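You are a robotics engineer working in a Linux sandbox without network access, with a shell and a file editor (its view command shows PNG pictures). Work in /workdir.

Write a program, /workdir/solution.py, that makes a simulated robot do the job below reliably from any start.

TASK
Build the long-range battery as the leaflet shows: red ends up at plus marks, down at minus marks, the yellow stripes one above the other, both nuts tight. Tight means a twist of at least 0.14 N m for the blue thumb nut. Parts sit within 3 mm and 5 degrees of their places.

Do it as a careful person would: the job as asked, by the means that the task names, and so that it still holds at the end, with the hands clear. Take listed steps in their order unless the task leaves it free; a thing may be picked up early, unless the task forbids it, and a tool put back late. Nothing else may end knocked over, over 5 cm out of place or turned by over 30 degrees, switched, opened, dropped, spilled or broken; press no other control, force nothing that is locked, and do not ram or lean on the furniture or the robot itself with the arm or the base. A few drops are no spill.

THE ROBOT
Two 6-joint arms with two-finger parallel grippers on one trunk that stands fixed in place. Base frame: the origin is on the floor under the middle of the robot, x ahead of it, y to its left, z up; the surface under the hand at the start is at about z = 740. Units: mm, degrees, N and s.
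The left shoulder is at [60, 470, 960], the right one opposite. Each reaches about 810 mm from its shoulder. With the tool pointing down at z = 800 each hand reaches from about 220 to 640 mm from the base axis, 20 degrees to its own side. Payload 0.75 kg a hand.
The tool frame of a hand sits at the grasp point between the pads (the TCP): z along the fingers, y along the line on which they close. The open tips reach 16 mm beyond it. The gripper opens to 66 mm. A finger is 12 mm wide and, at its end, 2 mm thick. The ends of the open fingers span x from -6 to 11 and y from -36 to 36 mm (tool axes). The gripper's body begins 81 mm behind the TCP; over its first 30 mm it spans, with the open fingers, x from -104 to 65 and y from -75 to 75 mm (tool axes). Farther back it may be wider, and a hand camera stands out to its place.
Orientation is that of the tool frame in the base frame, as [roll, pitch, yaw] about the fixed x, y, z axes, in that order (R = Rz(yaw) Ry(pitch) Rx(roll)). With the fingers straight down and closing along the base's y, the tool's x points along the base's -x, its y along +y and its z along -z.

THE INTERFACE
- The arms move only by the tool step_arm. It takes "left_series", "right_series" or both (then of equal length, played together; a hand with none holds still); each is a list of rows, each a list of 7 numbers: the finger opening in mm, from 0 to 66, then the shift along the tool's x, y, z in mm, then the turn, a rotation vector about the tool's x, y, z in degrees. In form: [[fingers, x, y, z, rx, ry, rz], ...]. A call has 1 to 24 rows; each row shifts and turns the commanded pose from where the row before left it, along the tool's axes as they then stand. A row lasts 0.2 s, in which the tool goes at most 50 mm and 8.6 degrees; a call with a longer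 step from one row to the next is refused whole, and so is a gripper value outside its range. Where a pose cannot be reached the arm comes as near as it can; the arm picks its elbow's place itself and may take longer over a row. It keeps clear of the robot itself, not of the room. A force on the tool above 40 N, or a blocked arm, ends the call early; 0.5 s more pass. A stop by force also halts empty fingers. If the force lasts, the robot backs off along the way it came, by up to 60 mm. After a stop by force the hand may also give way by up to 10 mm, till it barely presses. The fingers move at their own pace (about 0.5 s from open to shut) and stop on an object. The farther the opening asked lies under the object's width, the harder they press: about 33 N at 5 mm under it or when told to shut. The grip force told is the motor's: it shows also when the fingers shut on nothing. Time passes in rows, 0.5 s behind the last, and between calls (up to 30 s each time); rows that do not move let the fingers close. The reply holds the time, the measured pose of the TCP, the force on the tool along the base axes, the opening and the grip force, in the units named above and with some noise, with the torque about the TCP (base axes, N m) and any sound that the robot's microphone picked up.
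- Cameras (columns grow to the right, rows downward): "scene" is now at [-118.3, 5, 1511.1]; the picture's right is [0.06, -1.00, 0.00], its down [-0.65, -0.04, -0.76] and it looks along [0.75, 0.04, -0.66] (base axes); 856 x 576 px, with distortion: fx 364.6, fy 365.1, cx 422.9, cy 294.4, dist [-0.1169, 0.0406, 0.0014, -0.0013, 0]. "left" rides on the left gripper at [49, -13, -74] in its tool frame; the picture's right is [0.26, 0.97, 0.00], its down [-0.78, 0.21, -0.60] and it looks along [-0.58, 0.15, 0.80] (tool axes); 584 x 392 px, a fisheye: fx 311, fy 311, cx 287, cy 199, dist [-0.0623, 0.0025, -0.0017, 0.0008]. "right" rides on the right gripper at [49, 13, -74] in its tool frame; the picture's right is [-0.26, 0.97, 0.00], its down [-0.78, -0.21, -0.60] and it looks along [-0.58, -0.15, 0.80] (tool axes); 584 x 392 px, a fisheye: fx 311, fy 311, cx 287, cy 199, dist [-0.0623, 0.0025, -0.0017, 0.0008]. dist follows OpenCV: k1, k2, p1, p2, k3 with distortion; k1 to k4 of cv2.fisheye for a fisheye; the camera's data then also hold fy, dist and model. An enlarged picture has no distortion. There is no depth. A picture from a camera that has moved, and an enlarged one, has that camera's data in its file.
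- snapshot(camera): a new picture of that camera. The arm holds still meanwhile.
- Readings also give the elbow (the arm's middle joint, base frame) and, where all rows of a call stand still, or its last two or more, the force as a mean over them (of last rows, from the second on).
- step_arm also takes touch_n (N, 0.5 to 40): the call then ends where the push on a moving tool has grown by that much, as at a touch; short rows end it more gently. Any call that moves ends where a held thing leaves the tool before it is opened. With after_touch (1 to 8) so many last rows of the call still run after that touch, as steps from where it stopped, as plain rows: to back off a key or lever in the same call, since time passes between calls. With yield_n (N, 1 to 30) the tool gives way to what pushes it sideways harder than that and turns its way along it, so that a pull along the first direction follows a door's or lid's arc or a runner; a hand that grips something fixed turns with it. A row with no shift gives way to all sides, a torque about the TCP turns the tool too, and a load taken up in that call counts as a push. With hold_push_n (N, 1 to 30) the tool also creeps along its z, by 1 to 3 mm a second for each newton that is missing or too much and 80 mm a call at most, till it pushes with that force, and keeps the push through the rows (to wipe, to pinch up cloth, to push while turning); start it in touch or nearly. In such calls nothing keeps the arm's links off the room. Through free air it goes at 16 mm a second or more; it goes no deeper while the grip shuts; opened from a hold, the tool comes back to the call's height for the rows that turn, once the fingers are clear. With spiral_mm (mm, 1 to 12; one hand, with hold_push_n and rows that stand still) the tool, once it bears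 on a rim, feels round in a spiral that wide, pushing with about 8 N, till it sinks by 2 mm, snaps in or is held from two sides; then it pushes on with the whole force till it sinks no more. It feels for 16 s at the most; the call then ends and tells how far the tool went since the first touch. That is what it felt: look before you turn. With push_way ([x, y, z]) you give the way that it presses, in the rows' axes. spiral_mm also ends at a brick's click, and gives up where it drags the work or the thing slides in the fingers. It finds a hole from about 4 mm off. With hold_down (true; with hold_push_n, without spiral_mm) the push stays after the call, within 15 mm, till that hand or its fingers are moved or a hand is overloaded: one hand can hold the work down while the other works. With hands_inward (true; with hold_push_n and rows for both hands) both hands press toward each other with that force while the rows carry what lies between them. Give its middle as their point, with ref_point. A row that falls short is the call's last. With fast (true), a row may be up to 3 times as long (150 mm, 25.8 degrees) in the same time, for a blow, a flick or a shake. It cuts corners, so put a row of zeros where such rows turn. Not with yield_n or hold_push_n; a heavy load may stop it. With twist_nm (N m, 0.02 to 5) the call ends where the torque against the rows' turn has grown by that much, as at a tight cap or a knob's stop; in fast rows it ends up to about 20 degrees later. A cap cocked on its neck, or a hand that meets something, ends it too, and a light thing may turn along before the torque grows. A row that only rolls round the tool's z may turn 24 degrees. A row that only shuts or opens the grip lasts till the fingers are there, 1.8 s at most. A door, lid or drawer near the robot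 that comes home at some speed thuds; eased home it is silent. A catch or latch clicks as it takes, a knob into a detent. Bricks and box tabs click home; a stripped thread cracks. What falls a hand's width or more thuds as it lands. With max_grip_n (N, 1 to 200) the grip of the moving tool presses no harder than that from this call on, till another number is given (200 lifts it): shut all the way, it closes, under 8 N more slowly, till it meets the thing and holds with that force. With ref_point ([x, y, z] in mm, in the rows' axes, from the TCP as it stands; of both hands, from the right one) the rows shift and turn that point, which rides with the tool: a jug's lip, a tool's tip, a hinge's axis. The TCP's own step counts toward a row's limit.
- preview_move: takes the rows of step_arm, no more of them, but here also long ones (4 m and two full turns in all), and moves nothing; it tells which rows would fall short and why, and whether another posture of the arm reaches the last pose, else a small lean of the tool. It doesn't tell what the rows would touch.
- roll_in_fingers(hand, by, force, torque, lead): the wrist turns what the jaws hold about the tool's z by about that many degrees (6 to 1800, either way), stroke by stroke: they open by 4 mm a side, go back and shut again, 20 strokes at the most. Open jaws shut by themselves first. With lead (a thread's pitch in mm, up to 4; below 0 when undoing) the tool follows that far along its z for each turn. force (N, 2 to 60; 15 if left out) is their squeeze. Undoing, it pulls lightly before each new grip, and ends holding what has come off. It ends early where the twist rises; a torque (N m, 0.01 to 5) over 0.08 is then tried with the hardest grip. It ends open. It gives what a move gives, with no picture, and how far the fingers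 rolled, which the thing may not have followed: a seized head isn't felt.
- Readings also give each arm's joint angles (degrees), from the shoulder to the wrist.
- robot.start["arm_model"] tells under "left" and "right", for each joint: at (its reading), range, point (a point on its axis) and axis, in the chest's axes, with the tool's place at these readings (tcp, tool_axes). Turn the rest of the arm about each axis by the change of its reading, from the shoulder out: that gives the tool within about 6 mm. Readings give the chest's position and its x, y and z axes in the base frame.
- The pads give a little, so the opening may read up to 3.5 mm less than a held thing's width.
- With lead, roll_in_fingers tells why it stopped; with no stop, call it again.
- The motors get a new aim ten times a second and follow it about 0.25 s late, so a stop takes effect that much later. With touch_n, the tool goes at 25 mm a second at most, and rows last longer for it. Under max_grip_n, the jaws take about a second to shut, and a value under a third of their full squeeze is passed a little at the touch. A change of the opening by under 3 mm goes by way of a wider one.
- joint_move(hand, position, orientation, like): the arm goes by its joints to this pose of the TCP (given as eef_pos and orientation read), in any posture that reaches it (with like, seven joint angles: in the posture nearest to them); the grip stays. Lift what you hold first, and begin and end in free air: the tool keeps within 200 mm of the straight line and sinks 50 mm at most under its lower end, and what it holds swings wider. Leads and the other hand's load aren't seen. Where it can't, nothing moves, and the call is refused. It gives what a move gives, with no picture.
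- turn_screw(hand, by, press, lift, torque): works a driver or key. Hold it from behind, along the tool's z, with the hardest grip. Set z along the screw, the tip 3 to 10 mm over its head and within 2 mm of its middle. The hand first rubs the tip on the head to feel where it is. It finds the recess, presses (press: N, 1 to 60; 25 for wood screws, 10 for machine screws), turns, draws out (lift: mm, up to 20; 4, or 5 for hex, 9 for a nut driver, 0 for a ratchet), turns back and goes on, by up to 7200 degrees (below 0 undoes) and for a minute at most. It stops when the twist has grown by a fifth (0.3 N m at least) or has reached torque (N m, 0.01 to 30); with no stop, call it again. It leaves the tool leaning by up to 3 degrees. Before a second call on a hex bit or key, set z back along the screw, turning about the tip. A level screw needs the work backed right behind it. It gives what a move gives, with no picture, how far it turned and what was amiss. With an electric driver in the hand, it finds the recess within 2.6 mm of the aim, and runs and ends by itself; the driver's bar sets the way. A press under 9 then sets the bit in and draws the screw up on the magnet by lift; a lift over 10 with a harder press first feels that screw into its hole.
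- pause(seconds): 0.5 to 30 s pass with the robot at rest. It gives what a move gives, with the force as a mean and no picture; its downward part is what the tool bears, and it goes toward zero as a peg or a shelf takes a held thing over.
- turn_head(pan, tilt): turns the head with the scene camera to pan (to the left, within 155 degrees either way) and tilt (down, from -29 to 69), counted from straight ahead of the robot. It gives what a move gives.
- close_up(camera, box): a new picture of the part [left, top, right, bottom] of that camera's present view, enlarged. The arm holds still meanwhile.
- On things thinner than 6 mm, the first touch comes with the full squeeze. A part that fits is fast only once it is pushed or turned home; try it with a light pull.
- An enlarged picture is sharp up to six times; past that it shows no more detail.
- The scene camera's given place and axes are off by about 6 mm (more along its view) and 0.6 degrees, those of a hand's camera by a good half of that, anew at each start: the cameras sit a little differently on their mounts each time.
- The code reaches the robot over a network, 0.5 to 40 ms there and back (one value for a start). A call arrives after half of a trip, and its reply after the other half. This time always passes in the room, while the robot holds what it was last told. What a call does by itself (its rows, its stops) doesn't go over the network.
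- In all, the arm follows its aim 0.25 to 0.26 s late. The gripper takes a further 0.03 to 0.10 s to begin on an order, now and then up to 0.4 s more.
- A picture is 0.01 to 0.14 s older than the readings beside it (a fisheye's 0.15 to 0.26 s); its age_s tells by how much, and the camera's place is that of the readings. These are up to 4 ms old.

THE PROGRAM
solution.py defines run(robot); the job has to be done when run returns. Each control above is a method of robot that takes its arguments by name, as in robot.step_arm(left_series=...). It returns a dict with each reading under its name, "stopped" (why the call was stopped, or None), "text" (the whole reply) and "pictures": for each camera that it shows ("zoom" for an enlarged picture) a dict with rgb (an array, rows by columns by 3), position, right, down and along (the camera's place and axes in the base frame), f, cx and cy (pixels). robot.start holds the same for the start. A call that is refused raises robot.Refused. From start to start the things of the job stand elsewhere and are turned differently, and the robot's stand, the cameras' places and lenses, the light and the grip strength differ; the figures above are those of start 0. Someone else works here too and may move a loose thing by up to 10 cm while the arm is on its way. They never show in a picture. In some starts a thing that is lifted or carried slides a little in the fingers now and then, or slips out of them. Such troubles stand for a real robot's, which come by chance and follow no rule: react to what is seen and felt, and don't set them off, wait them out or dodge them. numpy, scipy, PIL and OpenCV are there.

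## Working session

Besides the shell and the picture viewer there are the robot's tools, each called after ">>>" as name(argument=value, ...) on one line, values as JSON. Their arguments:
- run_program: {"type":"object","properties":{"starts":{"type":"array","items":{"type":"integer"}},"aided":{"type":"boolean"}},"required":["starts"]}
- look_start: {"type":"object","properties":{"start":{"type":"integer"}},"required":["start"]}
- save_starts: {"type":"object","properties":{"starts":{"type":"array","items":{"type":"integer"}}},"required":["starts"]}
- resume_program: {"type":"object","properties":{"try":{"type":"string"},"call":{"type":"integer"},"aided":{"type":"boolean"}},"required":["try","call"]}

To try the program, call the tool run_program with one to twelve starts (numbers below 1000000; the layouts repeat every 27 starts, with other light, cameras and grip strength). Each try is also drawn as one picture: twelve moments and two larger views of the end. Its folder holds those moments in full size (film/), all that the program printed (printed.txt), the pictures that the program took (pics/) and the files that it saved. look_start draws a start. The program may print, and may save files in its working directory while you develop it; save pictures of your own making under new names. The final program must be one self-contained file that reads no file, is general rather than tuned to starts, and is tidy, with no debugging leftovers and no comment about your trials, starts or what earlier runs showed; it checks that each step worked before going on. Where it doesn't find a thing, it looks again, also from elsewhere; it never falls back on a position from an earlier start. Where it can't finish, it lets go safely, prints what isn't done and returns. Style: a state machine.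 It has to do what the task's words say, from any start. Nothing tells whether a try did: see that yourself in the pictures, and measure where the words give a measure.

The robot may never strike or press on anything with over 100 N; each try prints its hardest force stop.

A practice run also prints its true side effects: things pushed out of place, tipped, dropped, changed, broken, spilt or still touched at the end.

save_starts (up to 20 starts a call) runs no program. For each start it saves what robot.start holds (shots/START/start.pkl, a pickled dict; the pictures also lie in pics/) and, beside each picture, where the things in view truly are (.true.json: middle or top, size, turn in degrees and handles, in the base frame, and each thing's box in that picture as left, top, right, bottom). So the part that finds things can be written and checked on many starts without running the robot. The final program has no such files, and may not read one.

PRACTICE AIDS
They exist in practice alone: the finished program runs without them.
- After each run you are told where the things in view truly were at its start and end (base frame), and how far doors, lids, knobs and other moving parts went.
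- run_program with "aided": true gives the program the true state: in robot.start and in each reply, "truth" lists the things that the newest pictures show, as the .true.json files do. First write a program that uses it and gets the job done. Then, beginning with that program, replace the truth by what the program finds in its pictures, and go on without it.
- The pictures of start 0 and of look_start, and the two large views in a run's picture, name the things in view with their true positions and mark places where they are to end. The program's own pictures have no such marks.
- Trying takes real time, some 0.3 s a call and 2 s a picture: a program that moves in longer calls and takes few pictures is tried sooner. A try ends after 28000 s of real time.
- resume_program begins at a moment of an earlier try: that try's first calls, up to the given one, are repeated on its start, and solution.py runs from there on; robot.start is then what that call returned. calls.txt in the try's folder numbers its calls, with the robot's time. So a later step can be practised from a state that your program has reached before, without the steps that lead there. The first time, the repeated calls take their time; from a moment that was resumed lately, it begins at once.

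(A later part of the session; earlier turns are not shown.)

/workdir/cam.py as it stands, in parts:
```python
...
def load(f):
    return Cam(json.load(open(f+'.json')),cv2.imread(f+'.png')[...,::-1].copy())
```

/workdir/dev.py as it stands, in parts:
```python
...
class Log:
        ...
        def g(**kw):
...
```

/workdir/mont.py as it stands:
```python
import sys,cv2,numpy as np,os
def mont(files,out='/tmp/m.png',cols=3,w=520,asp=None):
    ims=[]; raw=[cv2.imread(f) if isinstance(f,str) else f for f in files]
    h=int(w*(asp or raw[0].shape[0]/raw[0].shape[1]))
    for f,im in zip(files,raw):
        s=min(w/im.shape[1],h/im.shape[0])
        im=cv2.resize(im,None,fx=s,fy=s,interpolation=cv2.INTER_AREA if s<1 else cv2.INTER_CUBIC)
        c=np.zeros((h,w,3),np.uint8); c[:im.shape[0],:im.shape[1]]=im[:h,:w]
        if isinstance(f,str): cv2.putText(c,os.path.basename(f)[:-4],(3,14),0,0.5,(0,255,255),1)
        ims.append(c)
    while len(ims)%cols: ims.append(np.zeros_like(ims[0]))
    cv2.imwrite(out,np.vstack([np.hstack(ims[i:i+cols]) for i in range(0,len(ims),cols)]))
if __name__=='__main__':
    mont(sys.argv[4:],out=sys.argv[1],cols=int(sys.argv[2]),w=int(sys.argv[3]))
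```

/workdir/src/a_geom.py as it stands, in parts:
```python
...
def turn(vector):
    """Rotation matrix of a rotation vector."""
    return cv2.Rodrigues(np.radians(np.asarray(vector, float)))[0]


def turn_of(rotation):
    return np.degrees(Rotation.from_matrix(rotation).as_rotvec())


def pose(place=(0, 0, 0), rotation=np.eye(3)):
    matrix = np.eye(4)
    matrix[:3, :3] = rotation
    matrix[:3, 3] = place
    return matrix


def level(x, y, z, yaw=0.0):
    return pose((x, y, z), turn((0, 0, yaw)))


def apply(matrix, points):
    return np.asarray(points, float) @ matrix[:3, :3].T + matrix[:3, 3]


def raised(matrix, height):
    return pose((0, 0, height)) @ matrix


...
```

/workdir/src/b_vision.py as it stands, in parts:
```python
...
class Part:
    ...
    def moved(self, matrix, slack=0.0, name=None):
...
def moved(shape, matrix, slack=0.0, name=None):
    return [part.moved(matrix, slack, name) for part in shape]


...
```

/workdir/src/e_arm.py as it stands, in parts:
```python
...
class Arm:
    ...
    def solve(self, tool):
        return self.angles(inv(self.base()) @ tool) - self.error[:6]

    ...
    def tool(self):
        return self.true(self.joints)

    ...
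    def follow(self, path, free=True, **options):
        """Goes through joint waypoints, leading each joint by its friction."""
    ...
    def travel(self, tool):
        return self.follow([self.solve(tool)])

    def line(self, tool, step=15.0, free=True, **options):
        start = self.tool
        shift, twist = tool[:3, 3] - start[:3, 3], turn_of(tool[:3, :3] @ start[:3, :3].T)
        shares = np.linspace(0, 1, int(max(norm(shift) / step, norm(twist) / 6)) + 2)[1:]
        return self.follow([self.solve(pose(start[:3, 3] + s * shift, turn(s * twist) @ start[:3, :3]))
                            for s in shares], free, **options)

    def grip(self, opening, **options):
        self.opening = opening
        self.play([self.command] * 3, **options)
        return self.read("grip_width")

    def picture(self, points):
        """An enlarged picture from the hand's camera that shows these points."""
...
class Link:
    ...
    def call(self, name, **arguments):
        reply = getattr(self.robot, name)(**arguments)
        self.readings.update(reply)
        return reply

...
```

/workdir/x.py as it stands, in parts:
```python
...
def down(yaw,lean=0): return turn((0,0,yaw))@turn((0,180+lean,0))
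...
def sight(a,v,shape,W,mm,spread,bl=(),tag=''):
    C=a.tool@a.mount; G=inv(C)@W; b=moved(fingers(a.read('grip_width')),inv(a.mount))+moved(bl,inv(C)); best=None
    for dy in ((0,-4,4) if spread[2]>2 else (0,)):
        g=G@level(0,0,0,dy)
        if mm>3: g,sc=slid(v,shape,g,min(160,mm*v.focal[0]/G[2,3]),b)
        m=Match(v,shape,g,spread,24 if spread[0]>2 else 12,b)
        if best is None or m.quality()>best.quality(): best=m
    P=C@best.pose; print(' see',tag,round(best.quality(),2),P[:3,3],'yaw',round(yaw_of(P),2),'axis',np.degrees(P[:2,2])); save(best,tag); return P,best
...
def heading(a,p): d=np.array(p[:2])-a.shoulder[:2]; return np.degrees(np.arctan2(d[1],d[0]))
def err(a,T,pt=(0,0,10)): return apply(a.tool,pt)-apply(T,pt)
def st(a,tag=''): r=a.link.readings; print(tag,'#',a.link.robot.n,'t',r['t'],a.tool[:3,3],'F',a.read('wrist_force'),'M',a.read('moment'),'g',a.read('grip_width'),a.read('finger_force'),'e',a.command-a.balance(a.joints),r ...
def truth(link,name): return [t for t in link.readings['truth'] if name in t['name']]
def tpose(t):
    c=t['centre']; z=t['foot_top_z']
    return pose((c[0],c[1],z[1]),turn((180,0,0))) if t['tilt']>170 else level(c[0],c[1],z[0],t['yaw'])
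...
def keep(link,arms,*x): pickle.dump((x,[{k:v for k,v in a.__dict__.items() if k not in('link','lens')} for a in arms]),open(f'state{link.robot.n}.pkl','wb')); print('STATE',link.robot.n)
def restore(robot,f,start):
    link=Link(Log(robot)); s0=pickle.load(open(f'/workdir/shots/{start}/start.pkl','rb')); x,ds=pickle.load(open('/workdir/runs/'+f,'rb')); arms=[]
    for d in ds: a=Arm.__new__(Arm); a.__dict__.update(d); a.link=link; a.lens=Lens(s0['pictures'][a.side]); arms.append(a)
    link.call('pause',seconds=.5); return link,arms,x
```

```bash
cd /workdir && cat > solution.py <<'E'
import sys; sys.path.insert(0,'/workdir')
from x import *
def run(robot):
    link,(L,Q),(H,seated)=restore(robot,'013_start5/state175.pkl',5); a=L
    cells=[level(25,-22,75)@pose((0,0,0),turn((180,0,0))),level(25,22,5),level(0,-22,5),level(0,22,75)@pose((0,0,0),turn((180,0,0))),level(-25,-22,75)@pose((0,0,0),turn((180,0,0)))]
    FULL=HOLDER+sum([moved(CELL,c@level(0,0,-.3),.4,'cell') for c in cells],[])
    D=level(544,457,740,-78); g=pose((0,0,0),down(90,-15)); g[:3,3]=np.array([0,0,16])-g[:3,:3]@[3.4,0,12]
    a.opening=56; a.travel(raised(D@g,150)); a.line(raised(D@g,60)); v=a.picture(apply(D,box((-65,65),(-42,42),(0,20))))
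    D,m=sight(a,v,LID,D,15,(1,1,2,8,8,3),tag='lid'); a.line(D@g,step=6); print('err',err(a,D@g)); a.grip(0); st(a); held=inv(a.tool)@D
    a.line(raised(a.tool,150)); link.call('pause',seconds=.5); v=a.picture(apply(a.tool@held,box((-65,65),(-42,42),(0,20))))
    P,m=sight(a,v,LID,a.tool@held,5,(3,3,3,3,3,3),tag='heldlid'); held=inv(a.tool)@P
    T=lambda z,y=0: H@level(0,y,z)@inv(held)
    print(a.solve(T(130)),a.solve(T(88)))
    a.travel(T(130,50)); a.line(T(110,50)); v=a.picture(apply(H,box((-65,65),(-42,42),(0,80)))); H,m=sight(a,v,FULL,H,8,(1,1,1,4,4,4),moved(LID,a.tool@held),tag='full')
    a.line(T(105),step=8)
    for attempt in range(4):
        a.follow([a.solve(T(87.5))-(0,k,0,0,0,0) for k in (1.1,.7)])
        v=a.picture(apply(H,box((-65,65),(-42,42),(0,100)))); P,m=sight(a,v,LID,a.tool@held,0,(1,1,1,1,1,1),tag='heldlid'); held=inv(a.tool)@P
        H,m=sight(a,v,FULL,H,0,(.3,.3,.5,2,2,1),moved(LID,a.tool@held),tag='full')
        tip=apply(held,(0,9,0)); a.aim(tip,apply(H,(0,9,87))); rel=inv(H)@a.tool@held; print('rel',turn_of(rel[:3,:3]),rel[:3,3])
        left=a.dip(tip,H[2,3]+81); rel=inv(H)@a.tool@held; print('dip',left,turn_of(rel[:3,:3]),rel[:3,3])
        if left<3: break
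        a.line(raised(a.tool,10),free=False)
    a.line(T(73),step=4,free=False); rel=inv(H)@a.tool@held; print('seat',turn_of(rel[:3,:3]),rel[:3,3]); st(a)
    a.line(raised(a.tool,.5),free=False); a.grip(50); a.line(raised(a.tool,60)); a.picture(apply(H,box((-65,65),(-42,42),(0,100))))
    a.travel(pose((300,480,960),down(0)))
    a=Q; Nn=level(402,-199,740); h=heading(a,Nn[:3,3]); R=down(h,0); G=lambda p,R=R: pose(np.array(p)+[0,0,2.5]-R@[0,0,16.5],R)
    a.opening=36; a.travel(raised(G(Nn[:3,3]),150)); a.line(raised(G(Nn[:3,3]),60)); v=a.picture(apply(Nn,box((-110,110),(-110,110),(0,))))
    print(truth(link,'nut')); Nn=min([tpose(t) for t in truth(link,'nut')],key=lambda c:c[0,3]); a.line(raised(G(Nn[:3,3]),30))
    v=a.picture(apply(Nn,box((-20,20),(-20,20),(0,14)))); Nn,m=sight(a,v,NUT,Nn,10,(.3,.3,.1,8,8,1),tag='nut'); a.line(G(Nn[:3,3]),step=5); print(err(a,G(Nn[:3,3]))); a.grip(0); st(a); held=inv(a.tool)@Nn
    a.line(raised(a.tool,150)); v=a.picture(apply(a.tool@held,box((-14,14),(-14,14),(0,14)))); P,m=sight(a,v,NUT,a.tool@held,3,(2,2,.1,2,2,2),tag='heldnut'); held=inv(a.tool)@P; print(held)
    S=pose((300,20,740),Nn[:3,:3]); a.travel(raised(S@inv(held),150)); a.line(raised(S@inv(held),-1),step=8,free=False); a.grip(30); a.line(raised(a.tool,150)); a.travel(pose((300,-480,960),down(0)))
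    a=L; Nn=S; h=heading(a,Nn[:3,3]); R=down(h,0); G=lambda p,R=R: pose(np.array(p)+[0,0,2.5]-R@[0,0,16.5],R)
    a.opening=36; a.travel(raised(G(Nn[:3,3]),170)); a.line(raised(G(Nn[:3,3]),30))
    v=a.picture(apply(Nn,box((-20,20),(-20,20),(0,14)))); Nn,m=sight(a,v,NUT,Nn,10,(.3,.3,.1,8,8,1),tag='nut'); a.follow([a.solve(G(Nn[:3,3]))-(0,k,0,0,0,0) for k in (1.5,1.1,.7)])
    a.aim((0,0,16.5),Nn[:3,3]+[0,0,2.5]); a.dip((0,0,16.5),Nn[2,3]+2.5); print(err(a,G(Nn[:3,3]))); a.grip(0); st(a); held=inv(a.tool)@Nn
    a.line(raised(a.tool,150)); v=a.picture(apply(a.tool@held,box((-14,14),(-14,14),(0,14)))); P,m=sight(a,v,NUT,a.tool@held,3,(2,2,.1,2,2,2),tag='heldnut'); held=inv(a.tool)@P; print(held)
    keep(link,(L,Q),H,held,FULL and cells)
E
```

```text
(no output)
```

>>> resume_program(try="013_start5", call=175, aided=true)

```text
start 5: the program ran to its end; ended at 335 s after 67 calls; force stops 0; side effects: none; picture: runs/014_start5/film.png
truly, at the start (base frame, mm): cell holder middle [396.0, 113.0, 784.0], turned 9.0 degrees; teal cell middle [502.0, 45.0, 775.0], turned 144.0 degrees; teal cell middle [435.0, -93.0, 780.0], turned -90.0 degrees; teal cell middle [369.0, 440.0, 775.0], turned 26.0 degrees; teal cell middle [435.0, -9.0, 780.0], turned -90.0 degrees; teal cell middle [587.0, -51.0, 775.0], turned 170.0 degrees; teal cell middle [616.0, 123.0, 780.0], turned -87.0 degrees; contact lid middle [544.0, 457.0, 751.0], turned -78.0 degrees; blue thumb nut middle [402.0, -199.0, 747.0], turned 153.0 degrees; blue thumb nut middle [514.0, -199.0, 747.0], turned 101.0 degrees; cell rack middle [435.0, -51.0, 750.0], turned -90.0 degrees
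truly, at the end (base frame, mm): cell holder middle [396.0, 115.0, 784.0], turned 9.0 degrees; teal cell middle [417.0, 141.0, 779.0], turned 173.0 degrees; teal cell middle [399.0, 93.0, 779.0], turned 41.0 degrees; teal cell middle [587.0, -51.0, 775.0], turned 170.0 degrees; teal cell middle [375.0, 89.0, 779.0], turned -72.0 degrees; contact lid middle [396.0, 115.0, 825.0], turned 9.0 degrees; blue thumb nut middle [298.0, 72.0, 747.0], turned 144.0 degrees; blue thumb nut middle [514.0, -199.0, 747.0], turned 101.0 degrees; cell rack middle [434.0, -48.0, 750.0], turned -89.0 degrees; flight stack plate middle [403.0, -698.0, 751.0], turned -87.0 degrees; cell rack middle [612.0, 165.0, 750.0], turned -88.0 degrees; blue motor arm middle [405.0, -781.0, 760.0], turned 4.0 degrees; red motor arm middle [400.0, -853.0, 760.0], turned 2.0 degrees
 see lid 0.96 [546.72 456.99 740.82] yaw -78.43 axis [-0.03 -0.21]
err [-0.97  0.67 -1.38]
 # 6 t 240.6 [545.64 457.56 767.61] F [-3.4, 0.6, 3.9] M [-0.21, -0.18, -0.03] g 35.1 31.3 e [ 0.01  0.56  0.33 -0.1  -0.17  0.38] 
 see heldlid 0.97 [545.26 455.78 888.36] yaw -78.42 axis [0.23 0.07]
[ -50.83   53.03   47.72   11.31   93.73 -147.96] [ -50.83   55.48   51.44   11.32   87.61 -148.77]
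 see full 0.8 [395.81 114.01 739.59] yaw 8.83 axis [0.14 0.36]
 see heldlid 0.86 [397.7  114.17 832.46] yaw 9.03 axis [0.02 0.72]
 see full 0.48 [395.47 115.31 739.25] yaw 8.87 axis [0.16 0.15]
   aim [1.  1.5 1.8 2.1 2.1 1.5 1.7 1.7 0.7 1.4 1.  1.4] [0.38 1.3 ] [0.57 0.75]
rel [-0.29  0.03 -0.01] [ 1.5  -0.77 92.07]
dip 0.8777803032363636 [ 0.23  0.48 -0.14] [ 0.44 -1.48 81.86]
seat [-0.27  0.09 -0.14] [ 0.51 -1.74 75.31]
 # 29 t 270.5 [396.66 113.26 841.44] F [1.8, -2.4, 0.5] M [0.02, 0.07, -0.04] g 35.1 32.2 e [-0.03 -0.02  0.98  0.38 -0.43 -0.5 ] 
[{'name': 'blue thumb nut', 'centre': [402.0, -199.0, 747.0], 'size': [19.0, 19.0, 14.0], 'yaw': 153.0, 'tilt': 0, 'foot_top_z': [740.0, 754.0]}, {'name': 'blue thumb nut', 'centre': [514.0, -199.0, 747.0], 'size': [19.0, 19.0, 14.0], 'yaw': 101.0, 'tilt': 0, 'foot_top_z': [740.0, 754.0]}]
 see nut 0.62 [ 404.98 -198.42  741.05] yaw 153.0 axis [-0.04 -0.01]
[-0.24 -0.46 -0.95]
 # 41 t 288.5 [ 405.33 -198.66  759.15] F [-4.6, -2.7, 1.5] M [-0.07, 0.03, -0.02] g 17.4 31.7 e [-0.22  0.54 -0.31 -0.15 -0.12 -0.08] 
 see heldnut 0.73 [ 406.17 -197.38  888.56] yaw 153.27 axis [-0.38  0.16]
[[ 0.42  0.91  0.01 -1.84]
 [ 0.91 -0.42  0.01 -0.45]
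 [ 0.01  0.   -1.   20.13]
 [ 0.    0.    0.    1.  ]]
 see nut 0.0 [304.3   21.93 741.09] yaw 153.0 axis [-0.04 -0.01]
   aim [2.5 1.5 1.6 0.6 0.8 3.  2.  1.2 1.  0.6 2.  0.4] [0.36 1.11] [0.72 0.47]
[-0.51 -0.02 -0.57]
 # 65 t 331.8 [304.12  21.99 759.52] F [-3.2, 4.9, 1.3] M [-0.08, -0.03, 0.04] g 0.0 24.8 e [ 0.01  0.57  0.08  0.06 -0.15 -0.35] 
 see heldnut 0.0 [304.49  22.71 891.5 ] yaw 152.63 axis [ 0.03 -0.18]
[[ 0.82 -0.58  0.   -0.18]
 [-0.58 -0.82 -0.    0.15]
 [ 0.   -0.   -1.   18.43]
 [ 0.    0.    0.    1.  ]]
STATE 67
```

```bash
cd /workdir && ls runs/014_start5/*.png runs/014_start5/pics | tr '\n' ' '; python3 mont.py /tmp/m.png 5 360 runs/014_start5/o*.png; sed -n '215,226p' runs/014_start5/calls.txt | tr '\n' ';'; python3 - <<'E'
import pickle
for n,name,kw,d,t in pickle.load(open('/workdir/runs/014_start5/log.pkl','rb')):
    if 42<=n<=52: print(n,name,d.get('right_eef_pos'),d.get('right_grip_width'),[(t['centre'],t['yaw']) for t in d.get('truth',[]) if 'nut' in t['name']])
E
```

```text
runs/014_start5/film.png runs/014_start5/o01_lid.png runs/014_start5/o02_heldlid.png runs/014_start5/o03_full.png runs/014_start5/o04_heldlid.png runs/014_start5/o05_full.png runs/014_start5/o06_nut.png runs/014_start5/o07_heldnut.png runs/014_start5/o08_nut.png runs/014_start5/o09_heldnut.png  runs/014_start5/pics: 211_zoom.json 211_zoom.png 217_zoom.json 217_zoom.png 220_zoom.json 220_zoom.png 223_zoom.json 223_zoom.png 243_zoom.json 243_zoom.png 247_zoom.json 247_zoom.png 249_zoom.json 249_zoom.png 254_zoom.json 254_zoom.png 263_zoom.json 263_zoom.png 280_zoom.json 280_zoom.png 215 287.1 s step_arm;216 288.5 s step_arm;217 291.4 s step_arm;218 291.5 s close_up;219 293.9 s step_arm;220 298.4 s step_arm;221 299.8 s step_arm;222 302.7 s step_arm;223 307.3 s step_arm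;224 311.6 s step_arm;225 314.4 s step_arm;226 314.4 s close_up;42 step_arm [406.0, -203.8, 907.6] 17.4 [([402.0, -199.0, 897.0], 154.0), ([514.0, -199.0, 747.0], 101.0)]
43 close_up None None [([402.0, -199.0, 897.0], 154.0), ([514.0, -199.0, 747.0], 101.0)]
44 step_arm [301.4, 15.0, 907.7] 17.4 [([295.0, 20.0, 898.0], 142.0), ([514.0, -199.0, 747.0], 101.0)]
45 step_arm [303.4, 12.0, 757.0] 17.4 [([298.0, 17.0, 747.0], 142.0), ([514.0, -199.0, 747.0], 101.0)]
46 step_arm [303.5, 11.7, 755.5] 30.3 [([298.0, 17.0, 747.0], 142.0), ([514.0, -199.0, 747.0], 101.0)]
47 step_arm [304.7, 12.6, 904.7] 30.3 [([298.0, 17.0, 747.0], 142.0), ([514.0, -199.0, 747.0], 101.0)]
48 step_arm [296.1, -485.0, 963.0] 30.3 [([298.0, 17.0, 747.0], 142.0), ([514.0, -199.0, 747.0], 101.0)]
49 step_arm [295.7, -485.4, 962.6] 30.3 [([298.0, 17.0, 747.0], 142.0), ([514.0, -199.0, 747.0], 101.0)]
50 step_arm [295.5, -485.5, 962.8] 30.3 [([298.0, 72.0, 747.0], 144.0), ([514.0, -199.0, 747.0], 101.0)]
51 close_up None None [([298.0, 72.0, 747.0], 144.0), ([514.0, -199.0, 747.0], 101.0)]
52 step_arm [295.4, -485.6, 962.8] 30.3 [([298.0, 72.0, 747.0], 144.0), ([514.0, -199.0, 747.0], 101.0)]
```

View /tmp/m.png

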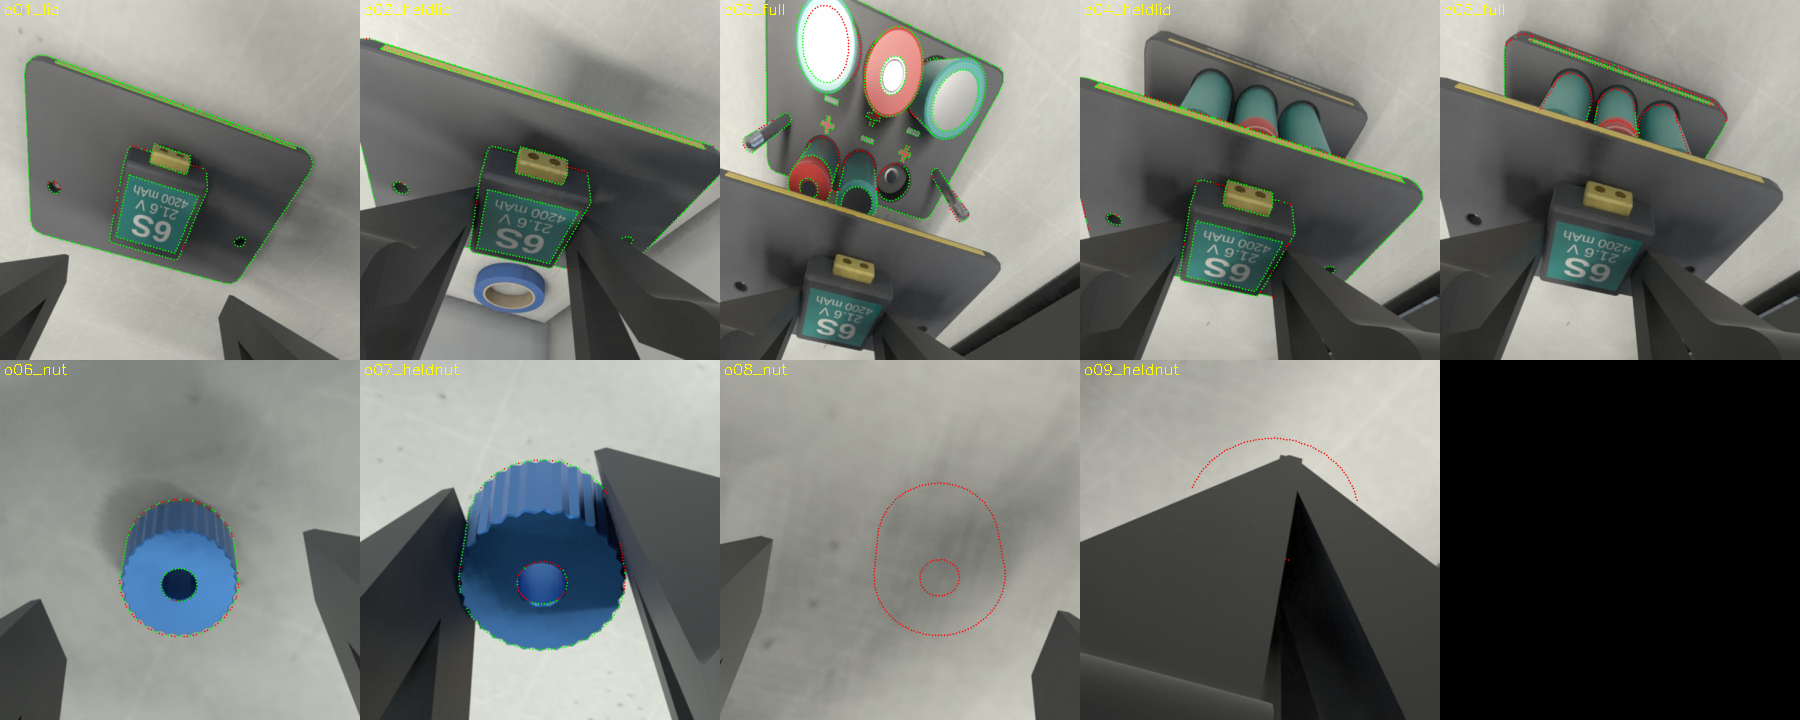

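```bash
cd /workdir && ls && ls src runs && wc -l src/* x.py lib.py solution.py && cat src/a_geom.py src/b_vision.py
```

```text
__pycache__
ana.py
ana2.py
cam.py
dev.py
fit0.py
kin.py
lay.py
lib.py
mont.py
p1.py
pics
runs
shots
solution.py
src
start0
t1.py
t10.py
t11.py
t12.py
t2.py
t3.py
t4.py
t5.py
t6.py
t7.py
t8.py
t9.py
x.py
runs:
002_start0
003_start5
004_start5
005_start5
006_start32
006_start5
007_start11
007_start5
008_start5
009_start5
010_start5
011_start5
012_start5
013_start5
014_start5

src:
a_geom.py
b_vision.py
c_shapes.py
e_arm.py
   93 src/a_geom.py
  243 src/b_vision.py
   72 src/c_shapes.py
  210 src/e_arm.py
   64 x.py
   45 lib.py
   38 solution.py
  765 total
"""Builds the long-range battery: six cells, the contact lid and two thumb nuts.

Lengths are in mm and angles in degrees.  A pose is a 4 x 4 matrix.  The scene camera
maps the bench; every grasp and every fit is then guided by the hand's own camera.
"""
import copy
import itertools

import cv2
import numpy as np
from numpy.linalg import inv, norm
from scipy.ndimage import maximum_filter1d
from scipy.optimize import least_squares
from scipy.spatial import ConvexHull
from scipy.spatial.transform import Rotation


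# ---------------------------------------------------------------- geometry

def turn(vector):
    """Rotation matrix of a rotation vector."""
    return cv2.Rodrigues(np.radians(np.asarray(vector, float)))[0]


def turn_of(rotation):
    return np.degrees(Rotation.from_matrix(rotation).as_rotvec())


def pose(place=(0, 0, 0), rotation=np.eye(3)):
    matrix = np.eye(4)
    matrix[:3, :3] = rotation
    matrix[:3, 3] = place
    return matrix


def level(x, y, z, yaw=0.0):
    return pose((x, y, z), turn((0, 0, yaw)))


def apply(matrix, points):
    return np.asarray(points, float) @ matrix[:3, :3].T + matrix[:3, 3]


def raised(matrix, height):
    return pose((0, 0, height)) @ matrix


def yaw_of(matrix):
    return np.degrees(np.arctan2(matrix[1, 0], matrix[0, 0]))


def tilt_of(matrix):
    return np.degrees(np.arccos(np.clip(matrix[2, 2], -1, 1)))


def wrap(angle):
    return (angle + 180) % 360 - 180


def swing(start, end):
    """The smallest rotation that takes one unit vector to another."""
    axis = np.cross(start, end)
    return turn(axis / (norm(axis) + 1e-12) * np.degrees(np.arctan2(norm(axis), start @ end)))


def frame_from_axes(axes, place):
    u, _, vt = np.linalg.svd(np.array(axes, float).T)
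    return pose(place, u @ vt)


def ring(radius, z, x=0.0, y=0.0, corners=32):
    angle = np.arange(corners) * 2 * np.pi / corners
    return np.c_[x + radius * np.cos(angle), y + radius * np.sin(angle), np.full(corners, z)]


def rectangle(a, b, z, x=0.0, y=0.0, radius=0.0):
    """Counter-clockwise outline with half sides a and b."""
    points = []
    for quarter, (sx, sy) in enumerate(((1, 1), (-1, 1), (-1, -1), (1, -1))):
        for angle in (quarter + np.linspace(0, 1, 4 if radius else 1)) * np.pi / 2:
            points.append((x + sx * (a - radius) + radius * np.cos(angle),
                           y + sy * (b - radius) + radius * np.sin(angle), z))
    return np.array(points)


def plus_sign(a, b, z, x, y):
    arm = np.array([(a, b, 0), (b, b, 0), (b, a, 0)])
    return np.vstack([apply(level(x, y, z, 90 * k), arm) for k in range(4)])


def box(xs, ys, zs):
    return np.array(list(itertools.product(xs, ys, zs)), float)


# ---------------------------------------------------------------- pictures and model fitting

DARK, LIGHT, RED, TEAL, BLUE, YELLOW, EITHER = range(7)
TONES = np.array([(-1 / 3,) * 3, (1 / 3,) * 3, (1, -.5, -.5), (-1, .6, .4), (-.7, -.3, 1),
                  (.5, .5, -1), (1 / 3,) * 3], np.float32)


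class Lens:
    """Projection of a camera, with its distortion."""

    def __init__(self, data):
        self.frame = frame_from_axes([data["right"], data["down"], data["along"]], data["position"])
        self.focal = np.array([data["f"], data.get("fy", data["f"])], float)
        self.centre = np.array([data["cx"], data["cy"]], float)
        self.model = data.get("model")
        self.dist = np.array(data.get("dist", np.zeros(5)), float)
        self.size = np.array(data["rgb"].shape[1::-1])

    def pixels(self, points):
        """Pixels of points given in the camera's frame."""
        flat, k = points[..., :2] / np.maximum(points[..., 2:], 1.0), self.dist
        if self.model:
            radius = norm(flat, axis=-1, keepdims=True) + 1e-9
            bent = np.arctan(radius) if self.model == "fisheye" else radius
            flat = flat / radius * bent * (1 + k[0] * bent ** 2 + k[1] * bent ** 4)
        return flat * self.focal + self.centre


class View(Lens):
    """An enlarged (distortion-free) picture."""

    def __init__(self, data):
        super().__init__(data)
        self.rgb = cv2.GaussianBlur(np.asarray(data["rgb"], np.float32), (0, 0), 0.7)
        self.slopes = {}

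    def colours(self, pixels, image=None):
        pixels = np.asarray(pixels, np.float32)
        return cv2.remap(self.rgb if image is None else image, pixels[..., 0], pixels[..., 1],
                         cv2.INTER_LINEAR, borderMode=cv2.BORDER_REPLICATE)

    def inside(self, pixels, margin=2):
        return ((pixels > margin) & (pixels < self.size - 1 - margin)).all(-1)

    def slope(self, blur):
        """Colour gradients relative to the brightness: rows x columns x 6."""
        if blur not in self.slopes:
            soft = cv2.GaussianBlur(self.rgb, (0, 0), blur)
            both = np.dstack([cv2.Sobel(soft, cv2.CV_32F, 1, 0), cv2.Sobel(soft, cv2.CV_32F, 0, 1)])
            self.slopes[blur] = both * blur / (soft.mean(2, keepdims=True) + 25)
        return self.slopes[blur]


class Part:
    """A convex solid, seen by its outline, or a flat figure on a face with that normal.

    The tone grows from outside to inside; slack is how far the true edge may lie off.
    """

    def __init__(self, points, tone, normal=None, slack=0.1, name=""):
        self.points = np.vstack(points) if isinstance(points, list) else points
        self.tone, self.slack, self.name = tone, slack, name
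        self.normal = None if normal is None else np.array(normal, float)
        self.planes = None
        if normal is None:
            planes = ConvexHull(self.points).equations
            self.planes = planes[np.unique(planes.round(3), axis=0, return_index=True)[1]]

    def moved(self, matrix, slack=0.0, name=None):
        part = copy.copy(self)
        part.points = apply(matrix, self.points)
        part.slack, part.name = max(self.slack, slack), self.name if name is None else name
        if self.planes is None:
            part.normal = matrix[:3, :3] @ self.normal
        else:
            part.planes = self.planes @ inv(matrix)
        return part


def moved(shape, matrix, slack=0.0, name=None):
    return [part.moved(matrix, slack, name) for part in shape]


def hidden(points, eye, planes):
    """Which points a convex solid hides from the eye."""
    near = planes[:, :3] @ eye + planes[:, 3] + 0.25
    far = points @ planes[:, :3].T + planes[:, 3] + 0.25
    crossing = near / np.where(near == far, 1e-9, near - far)
    enter = np.where((near > 0) & (far <= 0), crossing, 0).max(1)
    leave = np.where((near <= 0) & (far > 0), crossing, 1).min(1)
    return (enter < leave) & ~((near > 0) & (far > 0)).any(1)


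class Edges:
    """Points along the visible edges of a shape that stands at a pose in a camera's frame."""

    def __init__(self, view, shape, matrix, blockers=(), spacing=5.0):
        back = inv(matrix)
        eye, found = back[:3, 3], []
        for index, part in enumerate(shape):
            if part.tone is None:
                continue
            if part.planes is None and (eye - part.points[0]) @ part.normal <= 0:
                continue
            seen = apply(matrix, part.points)
            pixels = view.pixels(seen)
            order = np.arange(len(pixels))
            if part.planes is not None:
                order = cv2.convexHull(pixels.astype(np.float32), returnPoints=False).ravel()
            if cv2.contourArea(pixels[order].astype(np.float32), oriented=True) < 0:
                order = order[::-1]
            after = np.roll(order, -1)
            way = np.r_[0, np.cumsum(norm(pixels[after] - pixels[order], axis=1))]
            stops = np.arange(spacing / 2, min(way[-1], 8000), spacing)
            side = np.searchsorted(way, stops) - 1
            share = (stops - way[side]) / (way[side + 1] - way[side])
            a, b = order[side], after[side]
            share = share * seen[a, 2] / (share * seen[a, 2] + (1 - share) * seen[b, 2])
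            along = part.points[b] - part.points[a]
            points = part.points[a] + along * share[:, None]
            probes = points if part.normal is None else points + 1.2 * part.normal
            found.append(np.c_[points, along / norm(along, axis=1)[:, None], probes, np.full(len(a), index)])
        table = np.vstack(found)
        table = table[view.inside(view.pixels(apply(matrix, table[:, :3])))]
        for index, part in enumerate(shape):
            if part.planes is not None:
                table = table[~hidden(table[:, 6:9], eye, part.planes) | (table[:, 9] == index)]
        for part in blockers:
            if part.planes is not None:
                table = table[~hidden(table[:, 6:9], eye, part.planes @ matrix)]
        self.points, self.part = table[:, :3], table[:, 9].astype(int)
        self.tone = np.array([part.tone or 0 for part in shape])[self.part]
        seen = apply(matrix, self.points)
        self.pixels = view.pixels(seen)
        ahead = view.pixels(apply(matrix, self.points + 0.01 * table[:, 3:6])) - self.pixels
        self.normals = np.c_[-ahead[:, 1], ahead[:, 0]] / (norm(ahead, axis=1)[:, None] + 1e-12)
        slack = np.array([part.slack for part in shape])[self.part]
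        self.slack = np.maximum(0.6, slack * view.focal[0] / seen[:, 2])
        # How each edge shifts along its normal for a turn and a shift of the shape.
        pull = np.c_[self.normals, -(self.normals * seen[:, :2]).sum(1) / seen[:, 2]]
        pull = (pull * view.focal[0] / seen[:, 2:]) @ matrix[:3, :3]
        self.jacobian = np.c_[np.radians(np.cross(self.points, pull)), pull]

    def __len__(self):
        return len(self.points)

    def profiles(self, view, reach):
        """Offsets along the normals, the step in tone there and its strength from 0 to 1."""
        offsets = np.arange(-reach - 1.5, reach + 1.6, 0.5)
        colours = view.colours(self.pixels[:, None] + self.normals[:, None] * offsets[None, :, None])
        value, light = np.einsum("nsk,nk->ns", colours, TONES[self.tone]), colours.mean(2)
        step = value[:, 4:] - value[:, :-4]
        step = np.where(self.tone[:, None] == EITHER, np.abs(step), step)
        strength = np.tanh(np.maximum(step / (light[:, 4:] + light[:, :-4] + 50) - 0.012, 0) * 9)
        a, b, c = step[:, :-2], step[:, 1:-1], step[:, 2:]
        exact = offsets[3:-3] + 0.25 * (a - c) / np.minimum(a - 2 * b + c, -1e-6)
        return offsets[3:-3], exact, np.where((b >= c) & (b > a), strength[:, 1:-1], 0)


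def slide(view, edges, reach, step=4):
    """The shift of the picture that suits the edges best, and its score."""
    slope = view.slope(0.7 * step)
    grid = np.arange(-(reach // step), reach // step + 1) * step
    shifts = np.stack(np.meshgrid(grid, grid), -1).reshape(-1, 2)
    where = np.rint(edges.pixels[None] + shifts[:, None]).astype(int)
    weights = np.c_[TONES[edges.tone] * edges.normals[:, :1], TONES[edges.tone] * edges.normals[:, 1:]]
    held = np.clip(where, 0, view.size - 1)
    answer = np.einsum("snk,nk->sn", slope[held[..., 1], held[..., 0]], weights.astype(np.float32))
    score = (np.tanh(1.5 * answer) * view.inside(where, 0) * (edges.tone != EITHER)).mean(1)
    return shifts[score.argmax()], score.max()


def slid(view, shape, matrix, reach, blockers=(), step=4):
    """The pose shifted across the view, by up to reach pixels, to the best match; its score."""
    edges = Edges(view, shape, matrix, blockers, 2.5 * step)
    if len(edges) < 8:
        return matrix, 0.0
    shift, score = slide(view, edges, int(reach), step)
    depth = apply(matrix, edges.points)[:, 2].mean()
    return pose(np.r_[shift / view.focal * depth, 0]) @ matrix, score


class Match:
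    """A shape fitted to a view.  spread: how far the guess may be off, in turn and in shift."""

    def __init__(self, view, shape, guess, spread, reach=12, blockers=()):
        self.view, self.shape, self.guess, self.pose = view, shape, guess, guess
        self.prior = np.diag(1 / np.array(spread, float) ** 2)
        self.good, self.names = np.zeros(0, bool), np.zeros(0, str)
        self.covariance = inv(self.prior)
        for span in [r for r in (reach, reach / 2.5) if r > 4] + [4, 3, 3]:
            self.edges = Edges(view, shape, self.pose, blockers)
            if len(self.edges) < 12:
                self.good, self.names = np.zeros(0, bool), np.zeros(0, str)
                return
            change = self.vote(int(span)) if span > 4 else self.polish(span)
            self.pose = self.pose @ pose(change[3:], turn(change[:3]))

    def departure(self):
        off = inv(self.guess) @ self.pose
        return np.r_[turn_of(off[:3, :3]), off[:3, 3]]

    def vote(self, reach):
        """Tries the poses that random sets of edges suggest and keeps the best supported."""
        edges, random, off = self.edges, np.random.default_rng(0), self.departure()
        offsets, _, strength = edges.profiles(self.view, reach)
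        chance = strength.max(1) + 1e-6
        sets = random.choice(len(edges), (500, 8), p=chance / chance.sum())
        picks = (strength[sets] * random.uniform(0.5, 1, (500, 8, len(offsets)))).argmax(2)
        rows = edges.jacobian[sets]
        normal = np.einsum("hni,hnj->hij", rows, rows) + self.prior
        right = np.einsum("hni,hn->hi", rows, offsets[picks]) - self.prior @ off
        changes = np.vstack([np.linalg.solve(normal, right[..., None])[..., 0], np.zeros(6)])
        support = sum(maximum_filter1d(strength, width, axis=1) for width in (5, 11)) / 2
        column = np.rint((changes @ edges.jacobian.T - offsets[0]) * 2).astype(int)
        within = (column >= 0) & (column < len(offsets))
        score = (support[np.arange(len(edges)), column.clip(0, len(offsets) - 1)] * within).mean(1)
        penalty = np.einsum("hi,ij,hj->h", changes + off, self.prior, changes + off)
        return changes[(score - 0.004 * penalty).argmax()]

    def polish(self, reach):
        edges, off, change = self.edges, self.departure(), np.zeros(6)
        offsets, exact, strength = edges.profiles(self.view, reach)
        each = np.arange(len(edges))
        for widen in (2.0, 1.5, 1.0, 1.0):
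            expected, scale = edges.jacobian @ change, edges.slack * widen
            pick = (strength / (1 + ((offsets - expected[:, None]) / (2 * scale[:, None])) ** 2)).argmax(1)
            sure = strength[each, pick]
            target = np.where(sure > 0, exact[each, pick], expected)
            weight = sure / (1 + ((target - expected) / scale) ** 2) ** 2 / (2 * scale) ** 2
            normal = edges.jacobian.T @ (edges.jacobian * weight[:, None]) + self.prior
            change = np.linalg.solve(normal, edges.jacobian.T @ (weight * target) - self.prior @ off)
        self.good = (sure > 0.15) & (np.abs(target - edges.jacobian @ change) < 1.7 * edges.slack)
        self.names = np.array([part.name for part in self.shape])[edges.part]
        self.covariance = inv(normal)
        return change

    def quality(self, *names):
        """The share of the edges (of the parts so named) that the picture bears out."""
        chosen = self.good[np.isin(self.names, names)] if names else self.good
        return chosen.sum() / (len(chosen) + 4)
```

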